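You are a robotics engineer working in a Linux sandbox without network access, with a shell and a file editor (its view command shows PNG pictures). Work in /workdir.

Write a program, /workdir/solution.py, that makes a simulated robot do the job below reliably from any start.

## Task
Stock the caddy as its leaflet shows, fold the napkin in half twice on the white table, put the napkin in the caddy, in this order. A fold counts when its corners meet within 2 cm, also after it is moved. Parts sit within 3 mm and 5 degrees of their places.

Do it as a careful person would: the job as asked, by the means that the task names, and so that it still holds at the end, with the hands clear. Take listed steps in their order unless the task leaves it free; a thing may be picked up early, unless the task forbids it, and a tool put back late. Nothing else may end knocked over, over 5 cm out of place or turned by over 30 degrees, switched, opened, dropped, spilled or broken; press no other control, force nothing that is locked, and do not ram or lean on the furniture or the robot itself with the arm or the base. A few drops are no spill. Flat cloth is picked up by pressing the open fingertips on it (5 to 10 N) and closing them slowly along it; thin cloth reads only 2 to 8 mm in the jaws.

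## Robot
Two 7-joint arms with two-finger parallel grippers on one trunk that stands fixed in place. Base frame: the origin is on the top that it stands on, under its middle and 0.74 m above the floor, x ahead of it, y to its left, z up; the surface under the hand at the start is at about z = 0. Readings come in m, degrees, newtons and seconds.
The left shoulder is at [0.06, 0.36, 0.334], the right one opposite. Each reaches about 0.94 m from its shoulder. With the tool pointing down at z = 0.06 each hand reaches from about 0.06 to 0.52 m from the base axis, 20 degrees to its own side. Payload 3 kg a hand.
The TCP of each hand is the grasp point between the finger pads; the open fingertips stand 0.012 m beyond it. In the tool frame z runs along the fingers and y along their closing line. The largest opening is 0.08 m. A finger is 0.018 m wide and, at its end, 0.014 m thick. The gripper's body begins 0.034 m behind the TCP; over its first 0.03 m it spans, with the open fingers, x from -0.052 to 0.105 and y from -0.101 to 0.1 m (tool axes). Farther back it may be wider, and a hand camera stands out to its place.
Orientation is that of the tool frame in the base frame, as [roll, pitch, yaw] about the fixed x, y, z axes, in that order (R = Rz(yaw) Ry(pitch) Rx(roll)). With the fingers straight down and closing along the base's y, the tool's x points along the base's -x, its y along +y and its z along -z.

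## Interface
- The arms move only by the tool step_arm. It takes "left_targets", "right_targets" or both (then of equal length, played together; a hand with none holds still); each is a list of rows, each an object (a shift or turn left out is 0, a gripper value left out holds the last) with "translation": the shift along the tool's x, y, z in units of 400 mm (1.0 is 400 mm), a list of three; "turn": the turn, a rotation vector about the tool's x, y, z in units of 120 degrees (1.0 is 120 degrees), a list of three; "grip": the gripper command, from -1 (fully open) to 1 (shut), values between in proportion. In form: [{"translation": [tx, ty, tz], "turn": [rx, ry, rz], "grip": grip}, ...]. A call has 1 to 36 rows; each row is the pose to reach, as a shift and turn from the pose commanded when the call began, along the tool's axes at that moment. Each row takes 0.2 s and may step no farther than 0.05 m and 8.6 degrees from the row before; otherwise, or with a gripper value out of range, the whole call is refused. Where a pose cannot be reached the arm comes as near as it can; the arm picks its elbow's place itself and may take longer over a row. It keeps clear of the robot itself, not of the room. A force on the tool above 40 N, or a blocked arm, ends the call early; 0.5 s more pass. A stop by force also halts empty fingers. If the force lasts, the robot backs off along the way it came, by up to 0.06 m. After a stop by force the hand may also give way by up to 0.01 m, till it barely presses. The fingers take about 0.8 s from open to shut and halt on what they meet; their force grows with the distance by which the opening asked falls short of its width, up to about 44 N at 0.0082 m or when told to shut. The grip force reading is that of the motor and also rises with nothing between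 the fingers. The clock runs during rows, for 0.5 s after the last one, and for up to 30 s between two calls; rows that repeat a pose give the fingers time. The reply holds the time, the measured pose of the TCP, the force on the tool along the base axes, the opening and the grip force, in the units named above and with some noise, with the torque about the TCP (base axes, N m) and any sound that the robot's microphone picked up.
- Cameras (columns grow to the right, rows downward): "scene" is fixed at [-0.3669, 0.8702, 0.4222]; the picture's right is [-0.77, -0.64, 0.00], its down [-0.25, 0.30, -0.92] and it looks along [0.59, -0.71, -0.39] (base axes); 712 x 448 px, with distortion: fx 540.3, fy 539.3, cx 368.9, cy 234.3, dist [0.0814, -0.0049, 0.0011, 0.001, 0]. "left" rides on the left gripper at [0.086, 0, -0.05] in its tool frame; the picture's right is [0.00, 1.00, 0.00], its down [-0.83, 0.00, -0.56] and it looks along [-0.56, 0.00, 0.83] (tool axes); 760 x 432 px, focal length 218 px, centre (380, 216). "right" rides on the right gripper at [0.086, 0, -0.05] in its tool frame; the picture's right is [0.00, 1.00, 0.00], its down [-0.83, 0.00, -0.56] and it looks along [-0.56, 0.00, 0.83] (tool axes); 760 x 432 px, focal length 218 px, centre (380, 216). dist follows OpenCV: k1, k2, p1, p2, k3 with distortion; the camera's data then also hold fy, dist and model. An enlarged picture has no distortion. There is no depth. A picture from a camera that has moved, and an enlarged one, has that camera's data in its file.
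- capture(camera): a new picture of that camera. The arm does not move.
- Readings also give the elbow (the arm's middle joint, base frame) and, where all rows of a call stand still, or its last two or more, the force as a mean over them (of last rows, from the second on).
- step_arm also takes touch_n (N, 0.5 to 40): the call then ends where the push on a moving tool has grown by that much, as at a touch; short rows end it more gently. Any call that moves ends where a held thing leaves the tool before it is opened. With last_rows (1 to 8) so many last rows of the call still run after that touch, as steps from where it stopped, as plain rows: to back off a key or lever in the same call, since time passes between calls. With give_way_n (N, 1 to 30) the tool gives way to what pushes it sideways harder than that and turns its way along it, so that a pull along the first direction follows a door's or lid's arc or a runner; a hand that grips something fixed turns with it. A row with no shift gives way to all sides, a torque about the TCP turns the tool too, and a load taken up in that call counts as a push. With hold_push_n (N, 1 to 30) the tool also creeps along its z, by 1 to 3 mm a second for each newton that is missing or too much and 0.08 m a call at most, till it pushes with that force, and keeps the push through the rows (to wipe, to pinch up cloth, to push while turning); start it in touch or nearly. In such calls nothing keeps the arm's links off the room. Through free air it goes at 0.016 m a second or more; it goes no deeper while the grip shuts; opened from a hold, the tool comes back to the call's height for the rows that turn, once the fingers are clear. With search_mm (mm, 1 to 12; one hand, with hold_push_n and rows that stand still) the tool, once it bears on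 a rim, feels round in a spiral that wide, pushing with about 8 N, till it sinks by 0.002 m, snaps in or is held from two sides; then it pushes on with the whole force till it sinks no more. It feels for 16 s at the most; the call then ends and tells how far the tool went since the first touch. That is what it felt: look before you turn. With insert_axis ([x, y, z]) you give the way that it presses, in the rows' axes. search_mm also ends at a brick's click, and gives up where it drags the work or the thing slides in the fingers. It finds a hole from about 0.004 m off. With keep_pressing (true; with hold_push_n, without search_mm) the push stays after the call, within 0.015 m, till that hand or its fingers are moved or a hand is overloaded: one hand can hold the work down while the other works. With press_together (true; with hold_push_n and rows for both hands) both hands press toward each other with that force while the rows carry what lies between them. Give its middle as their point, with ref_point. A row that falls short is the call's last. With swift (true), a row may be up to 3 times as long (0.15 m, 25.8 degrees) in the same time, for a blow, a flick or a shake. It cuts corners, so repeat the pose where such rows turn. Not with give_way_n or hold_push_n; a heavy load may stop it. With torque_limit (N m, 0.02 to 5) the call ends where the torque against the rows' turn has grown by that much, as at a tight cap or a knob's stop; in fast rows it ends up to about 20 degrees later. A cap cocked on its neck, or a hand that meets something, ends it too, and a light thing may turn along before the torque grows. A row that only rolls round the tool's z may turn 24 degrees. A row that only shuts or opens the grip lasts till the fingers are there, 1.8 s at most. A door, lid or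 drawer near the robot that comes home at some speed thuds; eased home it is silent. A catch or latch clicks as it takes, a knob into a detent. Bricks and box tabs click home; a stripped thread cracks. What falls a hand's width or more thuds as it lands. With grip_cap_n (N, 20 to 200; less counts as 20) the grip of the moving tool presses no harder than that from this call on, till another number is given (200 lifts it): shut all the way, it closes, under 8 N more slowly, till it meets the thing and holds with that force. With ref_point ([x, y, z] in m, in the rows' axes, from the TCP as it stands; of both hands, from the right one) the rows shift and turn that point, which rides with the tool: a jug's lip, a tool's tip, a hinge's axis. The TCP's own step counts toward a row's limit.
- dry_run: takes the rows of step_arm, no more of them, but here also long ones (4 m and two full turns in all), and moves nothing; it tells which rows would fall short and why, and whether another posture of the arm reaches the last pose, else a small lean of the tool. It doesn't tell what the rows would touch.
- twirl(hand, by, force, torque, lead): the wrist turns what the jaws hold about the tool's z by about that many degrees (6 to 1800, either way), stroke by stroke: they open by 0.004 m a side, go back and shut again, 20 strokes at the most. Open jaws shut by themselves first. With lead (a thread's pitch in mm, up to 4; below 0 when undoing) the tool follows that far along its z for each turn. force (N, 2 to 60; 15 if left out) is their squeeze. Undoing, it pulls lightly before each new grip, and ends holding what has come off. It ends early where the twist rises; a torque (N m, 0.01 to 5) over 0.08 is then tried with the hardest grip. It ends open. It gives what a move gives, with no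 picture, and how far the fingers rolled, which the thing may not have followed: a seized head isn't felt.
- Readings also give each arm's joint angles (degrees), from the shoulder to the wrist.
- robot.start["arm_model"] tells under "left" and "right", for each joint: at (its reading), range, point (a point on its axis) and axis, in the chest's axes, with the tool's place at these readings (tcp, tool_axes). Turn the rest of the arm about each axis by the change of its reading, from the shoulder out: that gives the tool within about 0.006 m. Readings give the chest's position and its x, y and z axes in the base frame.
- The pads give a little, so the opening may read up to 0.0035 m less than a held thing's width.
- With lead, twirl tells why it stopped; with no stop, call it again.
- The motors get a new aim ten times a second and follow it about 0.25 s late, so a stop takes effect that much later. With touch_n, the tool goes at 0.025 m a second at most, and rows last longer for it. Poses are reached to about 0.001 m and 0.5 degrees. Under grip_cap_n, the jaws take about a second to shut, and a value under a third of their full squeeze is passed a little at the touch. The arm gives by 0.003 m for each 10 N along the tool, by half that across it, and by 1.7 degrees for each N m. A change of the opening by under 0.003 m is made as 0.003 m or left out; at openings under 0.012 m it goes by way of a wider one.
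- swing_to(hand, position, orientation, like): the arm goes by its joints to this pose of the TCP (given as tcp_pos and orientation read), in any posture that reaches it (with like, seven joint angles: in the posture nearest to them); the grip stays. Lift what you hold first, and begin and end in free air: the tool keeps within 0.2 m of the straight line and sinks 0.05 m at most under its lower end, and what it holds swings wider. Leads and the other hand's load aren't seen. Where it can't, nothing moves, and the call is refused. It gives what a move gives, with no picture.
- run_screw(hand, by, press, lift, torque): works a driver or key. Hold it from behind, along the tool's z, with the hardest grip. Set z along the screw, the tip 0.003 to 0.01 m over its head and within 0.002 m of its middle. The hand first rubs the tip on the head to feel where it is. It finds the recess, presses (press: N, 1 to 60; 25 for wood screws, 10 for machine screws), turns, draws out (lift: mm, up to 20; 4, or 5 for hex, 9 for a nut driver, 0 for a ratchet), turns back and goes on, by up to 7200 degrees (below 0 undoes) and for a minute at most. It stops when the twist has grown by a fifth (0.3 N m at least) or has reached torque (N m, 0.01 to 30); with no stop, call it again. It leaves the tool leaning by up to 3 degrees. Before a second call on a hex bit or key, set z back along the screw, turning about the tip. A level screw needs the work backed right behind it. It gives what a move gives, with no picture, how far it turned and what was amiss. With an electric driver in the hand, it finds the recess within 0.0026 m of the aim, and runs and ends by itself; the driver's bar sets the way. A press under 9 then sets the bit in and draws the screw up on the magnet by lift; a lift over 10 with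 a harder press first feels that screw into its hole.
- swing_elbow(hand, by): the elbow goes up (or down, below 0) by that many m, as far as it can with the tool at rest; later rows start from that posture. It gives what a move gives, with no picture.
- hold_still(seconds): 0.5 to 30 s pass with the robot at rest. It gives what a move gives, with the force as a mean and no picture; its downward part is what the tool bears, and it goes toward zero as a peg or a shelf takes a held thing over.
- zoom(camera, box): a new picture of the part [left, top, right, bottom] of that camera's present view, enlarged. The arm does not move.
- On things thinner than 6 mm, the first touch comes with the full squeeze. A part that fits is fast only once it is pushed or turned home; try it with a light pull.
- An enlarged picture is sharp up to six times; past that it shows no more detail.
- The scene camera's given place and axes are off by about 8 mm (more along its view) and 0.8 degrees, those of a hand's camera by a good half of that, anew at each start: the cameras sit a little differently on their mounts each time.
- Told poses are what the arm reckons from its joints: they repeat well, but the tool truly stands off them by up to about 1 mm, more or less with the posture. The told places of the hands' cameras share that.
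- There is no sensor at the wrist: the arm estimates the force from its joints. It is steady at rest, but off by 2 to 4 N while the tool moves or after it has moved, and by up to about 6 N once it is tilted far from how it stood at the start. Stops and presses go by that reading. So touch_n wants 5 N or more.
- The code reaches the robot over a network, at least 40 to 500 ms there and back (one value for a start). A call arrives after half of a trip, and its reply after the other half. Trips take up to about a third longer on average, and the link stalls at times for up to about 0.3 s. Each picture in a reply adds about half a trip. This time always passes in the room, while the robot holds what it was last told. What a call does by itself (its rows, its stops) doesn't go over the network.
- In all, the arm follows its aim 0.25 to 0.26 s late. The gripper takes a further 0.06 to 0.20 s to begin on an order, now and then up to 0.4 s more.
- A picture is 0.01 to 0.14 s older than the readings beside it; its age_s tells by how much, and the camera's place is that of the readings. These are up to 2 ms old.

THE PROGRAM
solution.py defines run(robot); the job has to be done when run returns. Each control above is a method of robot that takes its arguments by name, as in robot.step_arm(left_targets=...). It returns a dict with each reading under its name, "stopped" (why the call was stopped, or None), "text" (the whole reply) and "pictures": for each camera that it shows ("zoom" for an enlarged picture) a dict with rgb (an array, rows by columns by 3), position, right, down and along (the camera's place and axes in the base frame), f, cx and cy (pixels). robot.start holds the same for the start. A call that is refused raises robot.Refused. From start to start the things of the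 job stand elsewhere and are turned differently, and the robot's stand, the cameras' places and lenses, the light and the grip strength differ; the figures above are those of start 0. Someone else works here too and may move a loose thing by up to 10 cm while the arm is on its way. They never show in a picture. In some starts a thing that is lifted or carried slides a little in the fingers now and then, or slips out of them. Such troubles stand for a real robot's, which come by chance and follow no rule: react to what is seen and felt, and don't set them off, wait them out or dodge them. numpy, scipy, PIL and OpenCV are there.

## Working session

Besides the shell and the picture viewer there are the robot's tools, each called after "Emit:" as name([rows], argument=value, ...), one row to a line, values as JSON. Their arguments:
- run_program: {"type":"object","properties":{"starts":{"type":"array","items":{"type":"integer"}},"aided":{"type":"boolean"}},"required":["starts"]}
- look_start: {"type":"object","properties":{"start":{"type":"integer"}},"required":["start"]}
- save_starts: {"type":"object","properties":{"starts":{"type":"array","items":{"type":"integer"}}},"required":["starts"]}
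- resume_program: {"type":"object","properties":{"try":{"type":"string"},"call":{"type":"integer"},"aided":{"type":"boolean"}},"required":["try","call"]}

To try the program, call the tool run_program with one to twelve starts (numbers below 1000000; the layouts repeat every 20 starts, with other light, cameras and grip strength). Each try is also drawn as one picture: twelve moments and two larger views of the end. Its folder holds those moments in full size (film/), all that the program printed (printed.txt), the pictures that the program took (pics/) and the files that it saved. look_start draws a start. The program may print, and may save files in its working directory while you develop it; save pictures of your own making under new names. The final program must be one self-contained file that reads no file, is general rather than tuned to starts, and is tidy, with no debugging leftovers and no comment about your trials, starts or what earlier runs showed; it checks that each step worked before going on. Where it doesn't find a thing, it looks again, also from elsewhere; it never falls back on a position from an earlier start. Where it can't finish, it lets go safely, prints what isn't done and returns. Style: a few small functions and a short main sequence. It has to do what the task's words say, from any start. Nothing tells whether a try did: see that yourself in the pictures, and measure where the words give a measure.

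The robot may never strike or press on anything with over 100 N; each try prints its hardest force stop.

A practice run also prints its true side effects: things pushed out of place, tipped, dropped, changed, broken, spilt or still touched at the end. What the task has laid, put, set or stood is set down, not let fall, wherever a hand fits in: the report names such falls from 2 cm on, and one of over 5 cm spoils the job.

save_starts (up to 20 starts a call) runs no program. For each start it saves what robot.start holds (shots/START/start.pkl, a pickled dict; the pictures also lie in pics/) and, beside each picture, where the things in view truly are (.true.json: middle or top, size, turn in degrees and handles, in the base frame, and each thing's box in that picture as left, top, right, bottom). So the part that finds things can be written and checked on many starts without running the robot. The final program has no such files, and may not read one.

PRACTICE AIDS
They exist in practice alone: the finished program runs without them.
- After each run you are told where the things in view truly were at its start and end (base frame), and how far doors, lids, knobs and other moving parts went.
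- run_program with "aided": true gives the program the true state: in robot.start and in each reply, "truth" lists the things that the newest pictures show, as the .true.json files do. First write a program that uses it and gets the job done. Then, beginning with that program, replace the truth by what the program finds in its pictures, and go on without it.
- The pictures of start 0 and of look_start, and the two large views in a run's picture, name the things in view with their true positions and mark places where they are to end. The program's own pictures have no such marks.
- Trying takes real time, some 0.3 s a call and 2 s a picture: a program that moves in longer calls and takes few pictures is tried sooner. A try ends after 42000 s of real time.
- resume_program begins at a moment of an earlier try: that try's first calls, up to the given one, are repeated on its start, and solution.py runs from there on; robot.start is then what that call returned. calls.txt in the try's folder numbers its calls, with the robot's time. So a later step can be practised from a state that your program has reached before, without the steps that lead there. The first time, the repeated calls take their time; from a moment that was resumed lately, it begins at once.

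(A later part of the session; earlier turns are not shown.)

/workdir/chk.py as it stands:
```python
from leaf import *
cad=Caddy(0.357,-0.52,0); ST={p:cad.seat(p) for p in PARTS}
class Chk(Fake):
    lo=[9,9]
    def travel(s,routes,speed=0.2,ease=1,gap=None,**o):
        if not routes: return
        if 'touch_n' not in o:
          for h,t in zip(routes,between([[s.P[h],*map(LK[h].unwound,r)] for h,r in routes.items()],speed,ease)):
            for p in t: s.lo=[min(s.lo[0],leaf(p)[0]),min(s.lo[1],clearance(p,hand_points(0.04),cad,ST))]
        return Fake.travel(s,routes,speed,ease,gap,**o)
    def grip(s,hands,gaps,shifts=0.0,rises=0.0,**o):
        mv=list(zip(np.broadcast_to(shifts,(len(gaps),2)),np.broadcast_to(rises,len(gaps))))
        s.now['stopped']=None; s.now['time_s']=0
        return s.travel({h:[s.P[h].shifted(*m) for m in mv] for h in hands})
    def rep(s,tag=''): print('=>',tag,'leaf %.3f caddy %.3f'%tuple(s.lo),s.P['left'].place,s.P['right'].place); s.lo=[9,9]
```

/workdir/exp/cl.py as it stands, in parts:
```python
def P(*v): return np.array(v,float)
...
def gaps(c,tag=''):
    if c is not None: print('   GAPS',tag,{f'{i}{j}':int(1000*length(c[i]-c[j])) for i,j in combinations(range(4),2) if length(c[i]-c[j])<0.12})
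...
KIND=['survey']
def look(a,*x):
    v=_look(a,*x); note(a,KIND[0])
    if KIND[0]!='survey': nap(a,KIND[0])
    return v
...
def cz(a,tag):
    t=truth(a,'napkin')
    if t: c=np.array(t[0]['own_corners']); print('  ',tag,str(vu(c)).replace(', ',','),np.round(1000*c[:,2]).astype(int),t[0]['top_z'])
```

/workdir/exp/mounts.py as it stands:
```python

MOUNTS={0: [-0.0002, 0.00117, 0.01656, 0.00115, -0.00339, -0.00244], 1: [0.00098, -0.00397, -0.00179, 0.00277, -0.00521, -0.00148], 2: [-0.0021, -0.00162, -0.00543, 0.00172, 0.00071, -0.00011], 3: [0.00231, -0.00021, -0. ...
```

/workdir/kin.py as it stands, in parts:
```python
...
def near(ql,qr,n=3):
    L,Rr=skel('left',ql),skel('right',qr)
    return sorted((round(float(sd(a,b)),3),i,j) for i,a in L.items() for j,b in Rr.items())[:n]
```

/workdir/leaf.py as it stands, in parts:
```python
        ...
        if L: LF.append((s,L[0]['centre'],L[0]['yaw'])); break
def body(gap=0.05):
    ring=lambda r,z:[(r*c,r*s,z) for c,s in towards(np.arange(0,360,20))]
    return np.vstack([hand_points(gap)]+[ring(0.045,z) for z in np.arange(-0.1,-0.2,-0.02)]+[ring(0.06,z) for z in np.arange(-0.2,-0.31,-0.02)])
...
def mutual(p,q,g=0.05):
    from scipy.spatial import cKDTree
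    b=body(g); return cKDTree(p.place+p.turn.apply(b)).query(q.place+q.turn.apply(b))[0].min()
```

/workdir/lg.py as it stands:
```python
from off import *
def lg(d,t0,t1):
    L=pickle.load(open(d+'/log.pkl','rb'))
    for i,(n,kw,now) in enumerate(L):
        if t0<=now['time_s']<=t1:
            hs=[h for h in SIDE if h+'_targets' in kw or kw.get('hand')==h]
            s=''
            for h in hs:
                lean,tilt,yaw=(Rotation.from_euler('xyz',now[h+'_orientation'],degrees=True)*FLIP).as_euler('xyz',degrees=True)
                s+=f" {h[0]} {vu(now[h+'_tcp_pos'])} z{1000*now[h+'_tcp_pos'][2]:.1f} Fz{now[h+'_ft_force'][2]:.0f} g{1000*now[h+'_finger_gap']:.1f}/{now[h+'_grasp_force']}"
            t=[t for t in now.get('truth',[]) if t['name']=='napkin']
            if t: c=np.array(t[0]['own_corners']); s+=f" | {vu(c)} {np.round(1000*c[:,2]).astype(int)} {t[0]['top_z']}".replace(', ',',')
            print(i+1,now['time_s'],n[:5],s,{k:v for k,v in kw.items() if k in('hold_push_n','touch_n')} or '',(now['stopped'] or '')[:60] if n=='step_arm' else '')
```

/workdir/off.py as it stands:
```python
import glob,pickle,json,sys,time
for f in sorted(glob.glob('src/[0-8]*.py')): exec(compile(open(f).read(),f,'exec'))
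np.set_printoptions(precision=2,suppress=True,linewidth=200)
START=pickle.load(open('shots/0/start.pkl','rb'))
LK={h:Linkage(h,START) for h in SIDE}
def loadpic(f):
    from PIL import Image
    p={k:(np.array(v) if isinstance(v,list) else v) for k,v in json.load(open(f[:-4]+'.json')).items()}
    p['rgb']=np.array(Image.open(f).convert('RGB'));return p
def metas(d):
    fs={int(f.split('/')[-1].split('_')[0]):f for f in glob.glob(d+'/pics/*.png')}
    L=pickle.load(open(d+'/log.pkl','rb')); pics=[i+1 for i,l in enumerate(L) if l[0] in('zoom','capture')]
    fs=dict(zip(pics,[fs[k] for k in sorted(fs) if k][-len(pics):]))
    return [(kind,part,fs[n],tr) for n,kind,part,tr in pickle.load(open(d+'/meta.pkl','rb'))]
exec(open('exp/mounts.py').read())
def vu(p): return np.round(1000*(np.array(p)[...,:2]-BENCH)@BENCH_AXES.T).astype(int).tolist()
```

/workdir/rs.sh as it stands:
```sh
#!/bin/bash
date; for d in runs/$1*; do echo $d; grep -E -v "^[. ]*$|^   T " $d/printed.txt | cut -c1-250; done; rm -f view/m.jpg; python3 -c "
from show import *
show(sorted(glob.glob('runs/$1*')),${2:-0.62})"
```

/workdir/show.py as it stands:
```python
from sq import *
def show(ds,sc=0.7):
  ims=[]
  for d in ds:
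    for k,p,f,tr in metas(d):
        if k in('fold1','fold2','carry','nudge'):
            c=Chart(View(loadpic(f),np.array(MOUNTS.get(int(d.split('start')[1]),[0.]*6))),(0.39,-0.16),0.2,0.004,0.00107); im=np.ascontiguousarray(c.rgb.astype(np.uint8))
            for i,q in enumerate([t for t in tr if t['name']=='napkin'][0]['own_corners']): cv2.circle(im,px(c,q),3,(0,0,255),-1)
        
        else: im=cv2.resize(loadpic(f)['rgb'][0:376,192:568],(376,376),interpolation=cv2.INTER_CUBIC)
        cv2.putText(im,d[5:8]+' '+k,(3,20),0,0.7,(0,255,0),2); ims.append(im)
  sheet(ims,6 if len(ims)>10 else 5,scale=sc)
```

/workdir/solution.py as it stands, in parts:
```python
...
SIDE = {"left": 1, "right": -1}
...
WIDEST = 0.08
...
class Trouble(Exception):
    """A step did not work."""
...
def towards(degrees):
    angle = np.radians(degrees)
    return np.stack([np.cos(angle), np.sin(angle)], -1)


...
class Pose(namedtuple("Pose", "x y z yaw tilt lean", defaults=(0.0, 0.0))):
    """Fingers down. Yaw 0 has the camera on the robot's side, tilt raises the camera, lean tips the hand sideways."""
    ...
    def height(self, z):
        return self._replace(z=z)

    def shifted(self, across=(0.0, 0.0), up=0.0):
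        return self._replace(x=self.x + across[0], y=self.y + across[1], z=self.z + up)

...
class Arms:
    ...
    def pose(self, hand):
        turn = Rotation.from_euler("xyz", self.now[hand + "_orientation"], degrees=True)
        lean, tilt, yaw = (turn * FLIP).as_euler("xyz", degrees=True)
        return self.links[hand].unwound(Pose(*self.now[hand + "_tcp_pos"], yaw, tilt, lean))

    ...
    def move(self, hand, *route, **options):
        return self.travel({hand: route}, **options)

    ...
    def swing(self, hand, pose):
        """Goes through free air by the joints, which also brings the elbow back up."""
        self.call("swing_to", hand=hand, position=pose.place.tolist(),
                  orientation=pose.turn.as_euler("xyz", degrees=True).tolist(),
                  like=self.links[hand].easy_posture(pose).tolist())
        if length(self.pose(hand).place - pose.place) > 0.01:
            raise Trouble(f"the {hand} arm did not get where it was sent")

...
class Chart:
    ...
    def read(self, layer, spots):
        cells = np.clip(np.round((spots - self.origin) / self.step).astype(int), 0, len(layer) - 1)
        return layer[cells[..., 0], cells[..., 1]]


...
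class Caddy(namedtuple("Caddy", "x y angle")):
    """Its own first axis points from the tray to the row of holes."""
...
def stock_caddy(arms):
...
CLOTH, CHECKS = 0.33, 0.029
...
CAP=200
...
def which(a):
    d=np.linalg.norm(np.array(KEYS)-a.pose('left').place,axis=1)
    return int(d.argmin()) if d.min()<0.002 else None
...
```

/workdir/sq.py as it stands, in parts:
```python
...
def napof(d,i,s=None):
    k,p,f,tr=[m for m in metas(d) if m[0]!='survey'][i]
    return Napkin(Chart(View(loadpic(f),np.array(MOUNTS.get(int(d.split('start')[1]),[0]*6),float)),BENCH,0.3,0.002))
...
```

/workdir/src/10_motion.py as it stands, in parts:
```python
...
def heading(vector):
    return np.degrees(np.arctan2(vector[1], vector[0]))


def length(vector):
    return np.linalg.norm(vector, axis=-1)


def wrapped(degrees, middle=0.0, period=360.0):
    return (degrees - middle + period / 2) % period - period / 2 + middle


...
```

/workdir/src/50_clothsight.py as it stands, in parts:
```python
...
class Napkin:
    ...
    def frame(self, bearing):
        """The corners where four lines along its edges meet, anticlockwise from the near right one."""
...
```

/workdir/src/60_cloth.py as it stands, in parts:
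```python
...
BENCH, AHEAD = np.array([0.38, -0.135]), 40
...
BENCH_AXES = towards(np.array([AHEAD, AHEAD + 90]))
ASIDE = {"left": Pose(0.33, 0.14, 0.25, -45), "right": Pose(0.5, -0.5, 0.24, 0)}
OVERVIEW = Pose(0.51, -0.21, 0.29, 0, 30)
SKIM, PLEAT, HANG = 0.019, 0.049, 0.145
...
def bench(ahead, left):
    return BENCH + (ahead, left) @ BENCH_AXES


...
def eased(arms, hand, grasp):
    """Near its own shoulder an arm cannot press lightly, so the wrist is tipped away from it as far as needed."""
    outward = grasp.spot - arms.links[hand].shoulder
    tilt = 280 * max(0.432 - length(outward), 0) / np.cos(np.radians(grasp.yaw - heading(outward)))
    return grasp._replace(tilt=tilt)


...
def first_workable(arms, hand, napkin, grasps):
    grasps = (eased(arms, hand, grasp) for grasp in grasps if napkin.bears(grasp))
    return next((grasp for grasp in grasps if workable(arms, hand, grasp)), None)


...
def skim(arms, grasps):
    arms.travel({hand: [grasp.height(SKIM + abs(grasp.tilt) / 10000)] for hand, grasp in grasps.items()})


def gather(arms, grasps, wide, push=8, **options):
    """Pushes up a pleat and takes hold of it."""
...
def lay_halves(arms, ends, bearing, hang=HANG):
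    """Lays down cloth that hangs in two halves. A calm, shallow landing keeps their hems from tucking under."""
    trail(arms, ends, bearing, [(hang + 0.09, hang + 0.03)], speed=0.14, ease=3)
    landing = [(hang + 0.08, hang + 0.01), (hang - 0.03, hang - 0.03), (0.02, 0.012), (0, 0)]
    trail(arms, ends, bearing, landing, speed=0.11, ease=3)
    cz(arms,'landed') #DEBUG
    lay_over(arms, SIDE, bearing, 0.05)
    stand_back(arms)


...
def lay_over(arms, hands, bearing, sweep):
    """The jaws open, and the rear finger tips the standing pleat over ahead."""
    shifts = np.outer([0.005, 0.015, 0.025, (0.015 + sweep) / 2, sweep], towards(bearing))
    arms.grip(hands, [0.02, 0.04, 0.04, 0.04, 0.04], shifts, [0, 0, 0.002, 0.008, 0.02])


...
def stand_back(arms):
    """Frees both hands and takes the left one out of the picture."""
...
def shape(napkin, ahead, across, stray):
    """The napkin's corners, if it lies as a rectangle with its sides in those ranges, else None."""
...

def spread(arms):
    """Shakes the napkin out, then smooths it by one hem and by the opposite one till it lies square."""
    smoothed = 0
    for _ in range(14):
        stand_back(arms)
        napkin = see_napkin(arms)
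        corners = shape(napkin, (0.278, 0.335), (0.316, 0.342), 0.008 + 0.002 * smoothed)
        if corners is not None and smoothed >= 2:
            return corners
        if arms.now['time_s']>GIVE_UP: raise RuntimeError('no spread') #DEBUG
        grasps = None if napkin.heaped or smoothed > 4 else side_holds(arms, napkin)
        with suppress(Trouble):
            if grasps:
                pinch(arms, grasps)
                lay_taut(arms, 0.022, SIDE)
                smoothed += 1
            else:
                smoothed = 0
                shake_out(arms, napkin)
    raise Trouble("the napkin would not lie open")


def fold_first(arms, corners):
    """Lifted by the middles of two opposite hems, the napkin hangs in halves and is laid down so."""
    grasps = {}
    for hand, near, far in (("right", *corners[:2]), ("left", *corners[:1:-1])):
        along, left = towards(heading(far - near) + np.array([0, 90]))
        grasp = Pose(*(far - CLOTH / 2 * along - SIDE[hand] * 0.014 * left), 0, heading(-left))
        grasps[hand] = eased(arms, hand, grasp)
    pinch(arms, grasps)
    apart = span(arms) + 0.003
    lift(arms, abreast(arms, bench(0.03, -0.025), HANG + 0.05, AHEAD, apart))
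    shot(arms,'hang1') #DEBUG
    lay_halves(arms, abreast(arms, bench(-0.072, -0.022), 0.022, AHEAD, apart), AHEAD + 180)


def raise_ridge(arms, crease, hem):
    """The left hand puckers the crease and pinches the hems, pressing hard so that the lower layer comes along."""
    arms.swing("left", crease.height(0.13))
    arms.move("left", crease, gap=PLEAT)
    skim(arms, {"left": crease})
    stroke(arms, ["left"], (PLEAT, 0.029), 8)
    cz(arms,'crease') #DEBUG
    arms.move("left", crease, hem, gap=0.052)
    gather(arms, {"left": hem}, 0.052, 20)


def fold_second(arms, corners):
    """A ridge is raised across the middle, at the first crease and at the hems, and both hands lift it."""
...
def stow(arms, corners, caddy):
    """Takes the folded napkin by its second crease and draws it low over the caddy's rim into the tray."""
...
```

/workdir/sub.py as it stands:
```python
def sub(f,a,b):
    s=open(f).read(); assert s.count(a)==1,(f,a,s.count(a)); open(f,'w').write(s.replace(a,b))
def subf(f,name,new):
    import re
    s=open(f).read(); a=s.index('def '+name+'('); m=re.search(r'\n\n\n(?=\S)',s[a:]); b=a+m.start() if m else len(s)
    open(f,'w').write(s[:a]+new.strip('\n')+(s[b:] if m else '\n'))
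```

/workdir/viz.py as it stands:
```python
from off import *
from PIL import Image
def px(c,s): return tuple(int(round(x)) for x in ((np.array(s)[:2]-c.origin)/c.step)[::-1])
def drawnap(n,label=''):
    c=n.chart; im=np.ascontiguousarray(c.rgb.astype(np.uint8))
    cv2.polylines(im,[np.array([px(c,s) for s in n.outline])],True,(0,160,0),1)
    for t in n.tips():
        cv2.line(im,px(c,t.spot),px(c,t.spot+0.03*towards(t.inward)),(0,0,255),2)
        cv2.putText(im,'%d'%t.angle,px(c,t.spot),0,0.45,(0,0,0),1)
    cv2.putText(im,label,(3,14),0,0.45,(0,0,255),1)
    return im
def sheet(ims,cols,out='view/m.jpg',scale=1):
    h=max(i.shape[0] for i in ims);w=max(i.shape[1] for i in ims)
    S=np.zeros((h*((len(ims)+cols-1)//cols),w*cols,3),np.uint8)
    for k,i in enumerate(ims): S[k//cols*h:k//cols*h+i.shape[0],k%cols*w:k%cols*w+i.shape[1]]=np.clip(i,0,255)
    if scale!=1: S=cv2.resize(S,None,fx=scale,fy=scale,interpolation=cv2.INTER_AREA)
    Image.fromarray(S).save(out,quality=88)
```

```bash
cd /workdir && ./rs.sh 056 0.8
```

```text
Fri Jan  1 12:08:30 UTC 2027
runs/056_start1
12:02:43
   shape [164, 335, 165, 338] [1, 2, 9, 1] 7 dg -8
   start [[75,-188],[76,141],[70,150],[74,-180]] [2 3 1 1] 0.017
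   crease [[66,-186],[67,139],[61,147],[67,-179]] [2 3 1 1] 0.015
   pinch ('left', [52, -21], 40, 33, 0.0024, 23) 193
   hem [[77,-171],[80,104],[74,125],[77,-165]] [2 3 1 1] 0.038
   pinch ('right', [-74, -16], 40, 0, 0.0024, 24) 198
   both [[63,-171],[80,104],[74,125],[63,-165]] [2 3 1 1] 0.036
   hang [[85,10],[94,26],[86,10],[72,-3]] [45 56 37 34] 0.214
   landed [[95,10],[95,9],[90,28],[76,28]] [1 4 1 1] 0.039
   GAPS 2 {'01': 3, '02': 19, '03': 26, '12': 21, '13': 27, '23': 14}
   end [[95,10],[95,9],[90,29],[76,28]] [1 4 1 1] 0.024
   shape [161, 178, 169, 164] [0, 1, 8, 5] 5 dg 7
real 321.5778617858887 12:08:05
```

View /workdir/view/m.jpg

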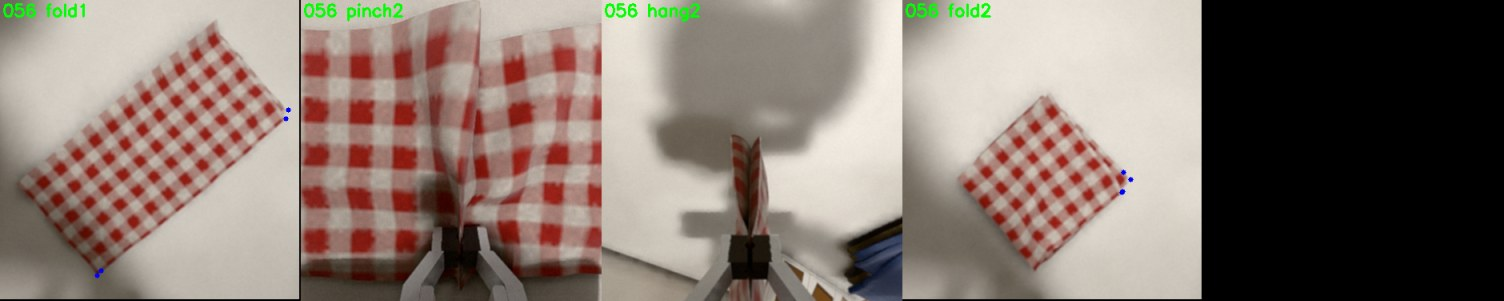

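```bash
cd /workdir
python3 -c "
from lg import *
lg('runs/038_start1',95,175)" | cut -c1-170 | grep -E "zoom|captu|push"; python3 - <<'E'
import pickle,glob,numpy as np
for d in sorted(glob.glob('runs/03[58]*')):
    for n,k,p,tr in pickle.load(open(d+'/meta.pkl','rb')):
        for t in tr or []:
            if t['name']=='napkin' and t['lies_open']>0.85:
                c=np.array(t['own_corners']); L=lambda i,j:round(1000*np.linalg.norm(c[i]-c[j]))
                print(d[5:],n,[L(i,(i+1)%4) for i in range(4)],L(0,2),L(1,3),t['top_z'],t['lies_open'])
E
```

```text
50 108.9 zoom  | [[-107,-186],[-104,138],[140,120],[81,-200]] [1 2 1 2] 0.021  
55 119.7 step_  l [103, 103] z13.6 Fz7 g12.6/0.5 r [51, -178] z13.6 Fz8 g12.6/1.4 | [[-101,-183],[-80,141],[121,123],[64,-197]] [2 2 0 0] 0.026 {'hold_push_n': 8} 
64 139.3 zoom  | [[148,-201],[161,126],[-104,146],[-118,-183]] [1 2 2 4] 0.006  
69 151.6 step_  l [-2, 120] z13.5 Fz9 g12.6/1.1 r [-12, -182] z13.7 Fz6 g12.3/0.5 | [[133,-203],[144,128],[-89,145],[-98,-185]] [1 2 2 4] 0.017 {'hold_push_n': 8} 
72 156.0 captu  | [[17,-189],[25,137],[12,145],[18,-184]] [34 32 34 32] 0.199  
79 170.2 zoom  | [[75,-188],[76,141],[70,150],[74,-180]] [2 3 1 1] 0.017  
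035_start4 27 [300, 314, 302, 310] 462 402 0.02 0.88
035_start8 55 [329, 261, 318, 277] 430 411 0.012 0.89
038_start1 64 [328, 266, 329, 267] 430 416 0.006 0.9
038_start12 192 [328, 272, 327, 263] 424 422 0.007 0.9
038_start13 210 [322, 289, 326, 268] 427 428 0.022 0.9
```

```bash
cd /workdir; grep -h -E "FLAT|shape" runs/038_start{1,12,13}/printed.txt | grep -B1 FLAT
```

```text
   FLAT skew -0.6
--
   shape [300, 334, 296, 329] [2, 11, 1, 0] 8 dg 7
   FLAT skew -0.4
--
   shape [296, 330, 297, 333] [1, 3, 5, 2] 8 dg -13
   FLAT skew 1.8
```

```bash
cd /workdir && cat > t3.py <<'E'
from sq import *
np.set_printoptions(precision=1,suppress=True,linewidth=200)
ims=[]
for d in sorted(glob.glob('runs/0[23][158]*')):
    try: M=[m for m in metas(d) if m[0]!='survey']
    except Exception: continue
    for i,(k,p,f,tr) in enumerate(M):
        if k=='fold1':
            j=max(j for j in range(i) if M[j][0]=='spread'); n=napof(d,j); q=n.frame(AHEAD)
            ang=[wrapped(heading(q[2]-q[1])-heading(s)-90) for s in (q[1]-q[0],q[2]-q[3])]
            out=[]
            for m in M[j:i+1]:
                c=np.array([t for t in m[3] if t['name']=='napkin'][0]['own_corners']); uv=1000*(c[:,:2]-BENCH)@BENCH_AXES.T
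                if m is M[j]: far=np.argsort(uv[:,0])[2:]; near=np.argsort(uv[:,0])[:2]; far=far[np.argsort(uv[far,1])]; near=near[np.argsort(uv[near,1])]; out.append((far.tolist(),near.tolist()))
                else: out.append((m[0],np.round(uv[far]-uv[near]).astype(int).T.tolist(),np.round(1000*(c[far,2]-c[near,2])).astype(int).tolist()))
            print(d[5:],np.array(ang),np.round(1000*length(np.roll(q,-1,0)-q)),*out)
            im=np.ascontiguousarray(n.chart.rgb.astype(np.uint8)); cv2.polylines(im,[np.array([px(n.chart,x) for x in q])],True,(0,200,0),1); ims.append(cv2.resize(im[40:560,40:560],None,fx=0.7,fy=0.7,interpolation=cv2.INTER_AREA))
cv2.imwrite('view/m.jpg',np.hstack(ims[-4:])[...,::-1])
E
rm -f view/m.jpg; python3 t3.py
```

```text
021_start10 [-8.1 -6.8] [266. 330. 302. 333.] ([3, 2], [0, 1]) ('fold1', [[-17, 31], [42, 46]], [0, 0])
021_start9 [-3.9 -1.5] [292. 322. 295. 334.] ([1, 2], [0, 3]) ('fold1', [[7, 3], [12, 9]], [0, 0])Traceback (most recent call last):
  File "/workdir/t3.py", line 9, in <module>
    j=max(j for j in range(i) if M[j][0]=='spread'); n=napof(d,j); q=n.frame(AHEAD)
ValueError: max() iterable argument is empty
```

View /workdir/view/m.jpg

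```text
The path /workdir/view/m.jpg does not exist. Please provide a valid path.
```

```bash
cd /workdir && sed -i "s#runs/0\[23\]\[158\]\*#runs/03[58]*#" t3.py && python3 t3.py
```

```text
035_start10 [-4.2 -2.8] [267. 324. 276. 330.] ([1, 2], [0, 3]) ('hang1', [[1, 1], [26, 18]], [-62, -28]) ('fold1', [[115, 100], [22, 23]], [0, 0])
035_start4 [-0.3 -4.8] [294. 325. 286. 302.] ([3, 2], [0, 1]) ('hang1', [[20, 29], [13, 14]], [3, -6]) ('fold1', [[3, 24], [10, 14]], [0, 0])
035_start5 [-2.2  0.5] [286. 321. 269. 335.] ([3, 2], [0, 1]) ('hang1', [[32, 24], [13, 13]], [2, -8]) ('fold1', [[3, 4], [14, 7]], [4, 0])
035_start8 [1.4 0.6] [296. 331. 292. 327.] ([0, 1], [3, 2]) ('hang1', [[2, 21], [-18, -8]], [-7, 2]) ('fold1', [[6, 2], [-10, -11]], [3, 4])
038_start1 [1.2 0.9] [297. 332. 293. 330.] ([0, 1], [3, 2]) ('hang1', [[-1, 13], [-6, -8]], [2, -2]) ('fold1', [[1, 6], [-8, -9]], [1, 2])
038_start12 [1.6 0.9] [304. 338. 301. 335.] ([0, 1], [3, 2]) ('hang1', [[2, 18], [-2, -2]], [5, -2]) ('fold1', [[-3, 9], [-2, -3]], [0, 1])
038_start13 [-2.  -1.7] [295. 329. 296. 331.] ([3, 2], [0, 1]) ('hang1', [[15, 26], [8, 12]], [0, -7]) ('fold1', [[5, -3], [10, 6]], [2, 7])
```

View /workdir/view/m.jpg

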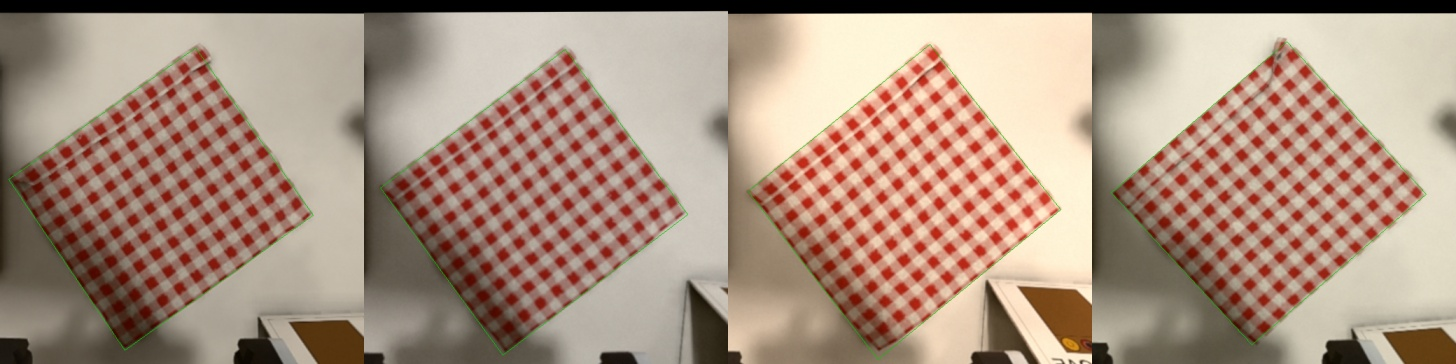

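```bash
cd /workdir && python3 - <<'E'
from sub import *
f='src/60_cloth.py'
sub(f,'def fold_first(','''def square_up(arms, corners):
    """Strokes the napkin outwards along its shorter diagonal, so that its halves will match."""
    skew = (corners[2] - corners[1]) @ (corners[1:3].sum(0) - corners[::3].sum(0))
    print('   skew %.1f'%np.degrees(skew/0.33/0.59)) #DEBUG
    right, left = corners[1::2] if skew > 0 else corners[::2]
    way, presses = towards(heading(left - right)), {}
    for hand, spot in (("right", right + 0.06 * way), ("left", left - 0.06 * way)):
        presses[hand] = eased(arms, hand, Pose(*spot, 0.045, heading(spot - arms.links[hand].shoulder)))
    hover(arms, presses, 0.032)
    skim(arms, presses)
    arms.travel({hand: [arms.pose(hand)] * 6 + [arms.pose(hand).shifted(side * 0.014 * way)]
                 for hand, side in SIDE.items()}, speed=0.012, hold_push_n=8)
    cz(arms,'ironed'); print('   ',[arms.now[h+'_ft_force'] for h in SIDE]) #DEBUG


def fold_first(''')
subf(f,'pinch','''
def hover(arms, grasps, gap):
    for hand, grasp in grasps.items():
        arms.swing(hand, grasp.height(0.13))
    arms.travel({hand: [grasp.height(0.045)] for hand, grasp in grasps.items()}, gap=gap)


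def pinch(arms, grasps, **options):
    if None in grasps.values():
        raise Trouble("the napkin cannot be pinched where it lies")
    arms.failed_spots += [grasp.spot for grasp in grasps.values()]
    hover(arms, grasps, PLEAT)
    gather(arms, grasps, PLEAT, **options)
    arms.failed_spots.clear()
''')
sub(f,'''    lay_over(arms, SIDE, bearing, 0.05)
    stand_back(arms)
''','''    lay_over(arms, SIDE, bearing, 0.05)
''')
sub(f,'def spread(','''def lying(arms, ahead, across, stray):
    """Stands back and gives the napkin's corners, provided that it has that shape."""
    stand_back(arms)
    corners = shape(see_napkin(arms), ahead, across, stray)
    if corners is None:
        raise Trouble("the napkin does not lie straight")
    return corners


def spread(''')
sub(f,'gap=0.052)','gap=0.05)'); sub(f,'0.052, 20)','0.05, 20)')
E
cat > exp/e23.py <<'E'
def main(a):
    global CAP,GIVE_UP,DRY
    s=which(a); DRY=s in CLOTH_ONLY; CAP=400 if DRY else 600
    if DRY: a.mount=np.array(MOUNTS[s]); caddy=Caddy(0.357,-0.52,0)
    a.swing('left',ASIDE['left'])
    if not DRY: caddy=stock_caddy(a); a.move('right',a.pose('right').height(0.22),gap=WIDEST); print('MOUNT',a.mount.round(5).tolist(),caddy)
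    GIVE_UP=CAP-130
    for _ in range(3):
      try:
        KIND[0]='spread'; square_up(a,spread(a))
        q=lying(a,(0.26,0.345),(0.31,0.35),0.025); print('   skew %.1f'%np.degrees((q[2]-q[1])@(q[1:3].sum(0)-q[::3].sum(0))/0.33/0.59))
        fold_first(a,q); KIND[0]='fold1'
        fold_second(a,lying(a,(0.14,0.182),(0.29,0.36),0.03)); KIND[0]='fold2'
        stow(a,lying(a,(0.13,0.2),(0.13,0.2),0.03),caddy); KIND[0]='carry'
        if DRY: return see_napkin(a)
        a.move('right',Pose(0.42,-0.5,0.25,0,30)); look(a,caddy.spot(),0.2,0.01)
        return gaps(corners(a),'3')
      except Trouble: pass
_see=see_napkin
def see_napkin(a):
    n=_see(a); print("   A%.2f"%(n.area/CLOTH**2))
    if KIND[0]!='spread': cz(a,KIND[0]); gaps(corners(a))
    return n
CLOTH_ONLY=(1,2,3,5,6,9)
E
cat > t2.py <<'E'
from chk import *
import off,builtins
builtins.cz=builtins.shot=lambda *a:None
for sk in (0.005,-0.005):
    q=np.array([bench(-0.147,-0.183),bench(0.148,-0.2+sk),bench(0.165,0.126+sk),bench(-0.13,0.146)])
    a=Chk(); a.swing('left',ASIDE['left']); a.swing('right',OVERVIEW); square_up(a,q); a.rep(sk); print([np.round(p,2).tolist() for p in a.P.values()],mutual(*a.P.values()))
E
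python3 t2.py; ./build.sh exp/mounts.py exp/cl.py exp/e23.py; python3 -m pyflakes solution.py 2>/dev/null | head
```

```text
   skew 0.4
r43/-6 l39/-16 r45/-8 l42/-21 l40/-21 r45/-8     [array([0., 0., 0.]), array([0., 0., 0.])]
=> 0.005 leaf 0.043 caddy 0.114 [ 0.23 -0.12  0.02] [ 0.57 -0.18  0.02]
[[0.23, -0.12, 0.02, -68.77, 0.0, 0.0], [0.57, -0.18, 0.02, 20.0, 0.0, 0.0]] 0.16023028956273647
   skew -1.6
r25/-2 l38/-12 r27/-3 l41/-16 l39/-15 r26/-2     [array([0., 0., 0.]), array([0., 0., 0.])]
=> -0.005 leaf 0.029 caddy 0.003 [0.42 0.02 0.02] [ 0.39 -0.32  0.02]
[[0.42, 0.02, 0.02, -44.46, 0.0, 0.0], [0.39, -0.32, 0.02, 8.57, 27.24, 0.0]] 0.14723619711535835
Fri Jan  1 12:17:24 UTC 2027
```

```bash
cd /workdir && python3 - <<'E'
from sub import *
f='src/60_cloth.py'
subf(f,'square_up','''
def square_up(arms, napkin):
    """Strokes the napkin outwards along its shorter diagonal, so that its halves will match."""
    corners = napkin.frame(AHEAD)
    skew = (corners[2] - corners[1]) @ (corners[1:3].sum(0) - corners[::3].sum(0))
    print('   skew %.1f'%np.degrees(skew/0.33/0.59)) #DEBUG
    tips = dict(zip(("right", "left"), corners[1::2] if skew > 0 else corners[::2]))
    way, ends = towards(heading(tips["left"] - tips["right"])), {}
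    for hand, tip in tips.items():
        spots = tip - SIDE[hand] * np.outer(np.arange(0.05, 0.15, 0.005), way)
        ends[hand] = first_workable(arms, hand, napkin, [
            Pose(*spot, 0, heading(spot - arms.links[hand].shoulder)) for spot in spots])
    hover(arms, ends, 0.032)
    skim(arms, {hand: end.shifted(-SIDE[hand] * 0.014 * way) for hand, end in ends.items()})
    arms.travel({hand: [arms.pose(hand)] * 6 + [end.height(arms.pose(hand).z)] for hand, end in ends.items()},
                speed=0.012, hold_push_n=8)
    cz(arms,'ironed'); print('   ',[arms.now[h+'_ft_force'] for h in SIDE]) #DEBUG
''')
sub(f,'''    if None in grasps.values():
        raise Trouble("the napkin cannot be pinched where it lies")
    arms.failed_spots += [grasp.spot for grasp in grasps.values()]
''','''    arms.failed_spots += [grasp.spot for grasp in grasps.values() if grasp]
''')
sub(f,'''def hover(arms, grasps, gap):
''','''def hover(arms, grasps, gap):
    if None in grasps.values():
        raise Trouble("the napkin cannot be handled where it lies")
''')
sub(f,'''        corners = shape(napkin, (0.278, 0.335), (0.316, 0.342), 0.008 + 0.002 * smoothed)
        if corners is not None and smoothed >= 2:
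            return corners
''','''        if smoothed >= 2 and shape(napkin, (0.278, 0.335), (0.316, 0.342), 0.008 + 0.002 * smoothed) is not None:
            return napkin
''')
E
cat > t2.py <<'E'
from chk import *
from sq import napof,metas
import off,builtins
builtins.cz=builtins.shot=lambda *a:None
for d in ('runs/038_start1','runs/038_start13'):
    M=[m for m in metas(d) if m[0]!='survey']; i=[m[0] for m in M].index('hang1')
    a=Chk(); a.gap=lambda h:0.08; a.swing('left',ASIDE['left']); a.swing('right',OVERVIEW); square_up(a,napof(d,i-1)); a.rep(); print([np.round(p,2).tolist() for p in a.P.values()],mutual(*a.P.values()))
E
python3 t2.py; ./build.sh exp/mounts.py exp/cl.py exp/e23.py; grep -n "def lay_taut" -A16 src/60_cloth.py | tail -3; cat exp/mounts.py | cut -c1-100
```

```text
   skew -1.0
r25/-2 l36/-11 r27/-4 l41/-16 r27/-3 l39/-15     [array([0., 0., 0.]), array([0., 0., 0.])]
=>  leaf 0.032 caddy 0.017 [0.42 0.02 0.02] [ 0.39 -0.3   0.02]
[[0.42, 0.02, 0.02, -43.51, 0.0, 0.0], [0.39, -0.3, 0.02, 10.54, 25.69, 0.0]] 0.11973024357585885
   skew 1.9
r45/-7 l39/-16 r45/-9 l43/-22 r45/-9 l42/-22     [array([0., 0., 0.]), array([0., 0., 0.])]
=>  leaf 0.029 caddy 0.133 [ 0.23 -0.12  0.02] [ 0.56 -0.16  0.02]
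[[0.23, -0.12, 0.02, -70.77, 0.0, 0.0], [0.56, -0.16, 0.02, 21.53, 0.0, 0.0]] 0.13908755236569725
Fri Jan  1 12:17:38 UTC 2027
161-    let_go(arms, releasing)
162-
163-

MOUNTS={0: [-0.0002, 0.00117, 0.01656, 0.00115, -0.00339, -0.00244], 1: [0.00098, -0.00397, -0.00179
```

```bash
cd /workdir && cat > names.py <<'E'
import sys,dis,builtins,types
src=open(sys.argv[1]).read(); g={}; code=compile(src,'s','exec'); exec(code,g)
def walk(c):
    for i in dis.get_instructions(c):
        if i.opname=='LOAD_GLOBAL' and i.argval not in g and not hasattr(builtins,i.argval): print('undefined',i.argval,c.co_name)
    for k in c.co_consts:
        if isinstance(k,types.CodeType): walk(k)
walk(code)
import re
for n in g:
    if not n.startswith('__') and len(re.findall(r'\b'+n+r'\b',src))==1: print('unused',n,end='; ')
E
python3 names.py solution.py; tail -25 solution.py | head -5
```

```text
undefined GIVE_UP spread
undefined DRY stow
undefined DRY main
undefined DRY main
undefined DRY main
undefined DRY main
unused draglay; unused begin;     if t: c=np.array(t[0]['own_corners']); print('  ',tag,str(vu(c)).replace(', ',','),np.round(1000*c[:,2]).astype(int),t[0]['top_z'])
def main(a):
    global CAP,GIVE_UP,DRY
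    s=which(a); DRY=s in CLOTH_ONLY; CAP=400 if DRY else 600
    if DRY: a.mount=np.array(MOUNTS[s]); caddy=Caddy(0.357,-0.52,0)
```

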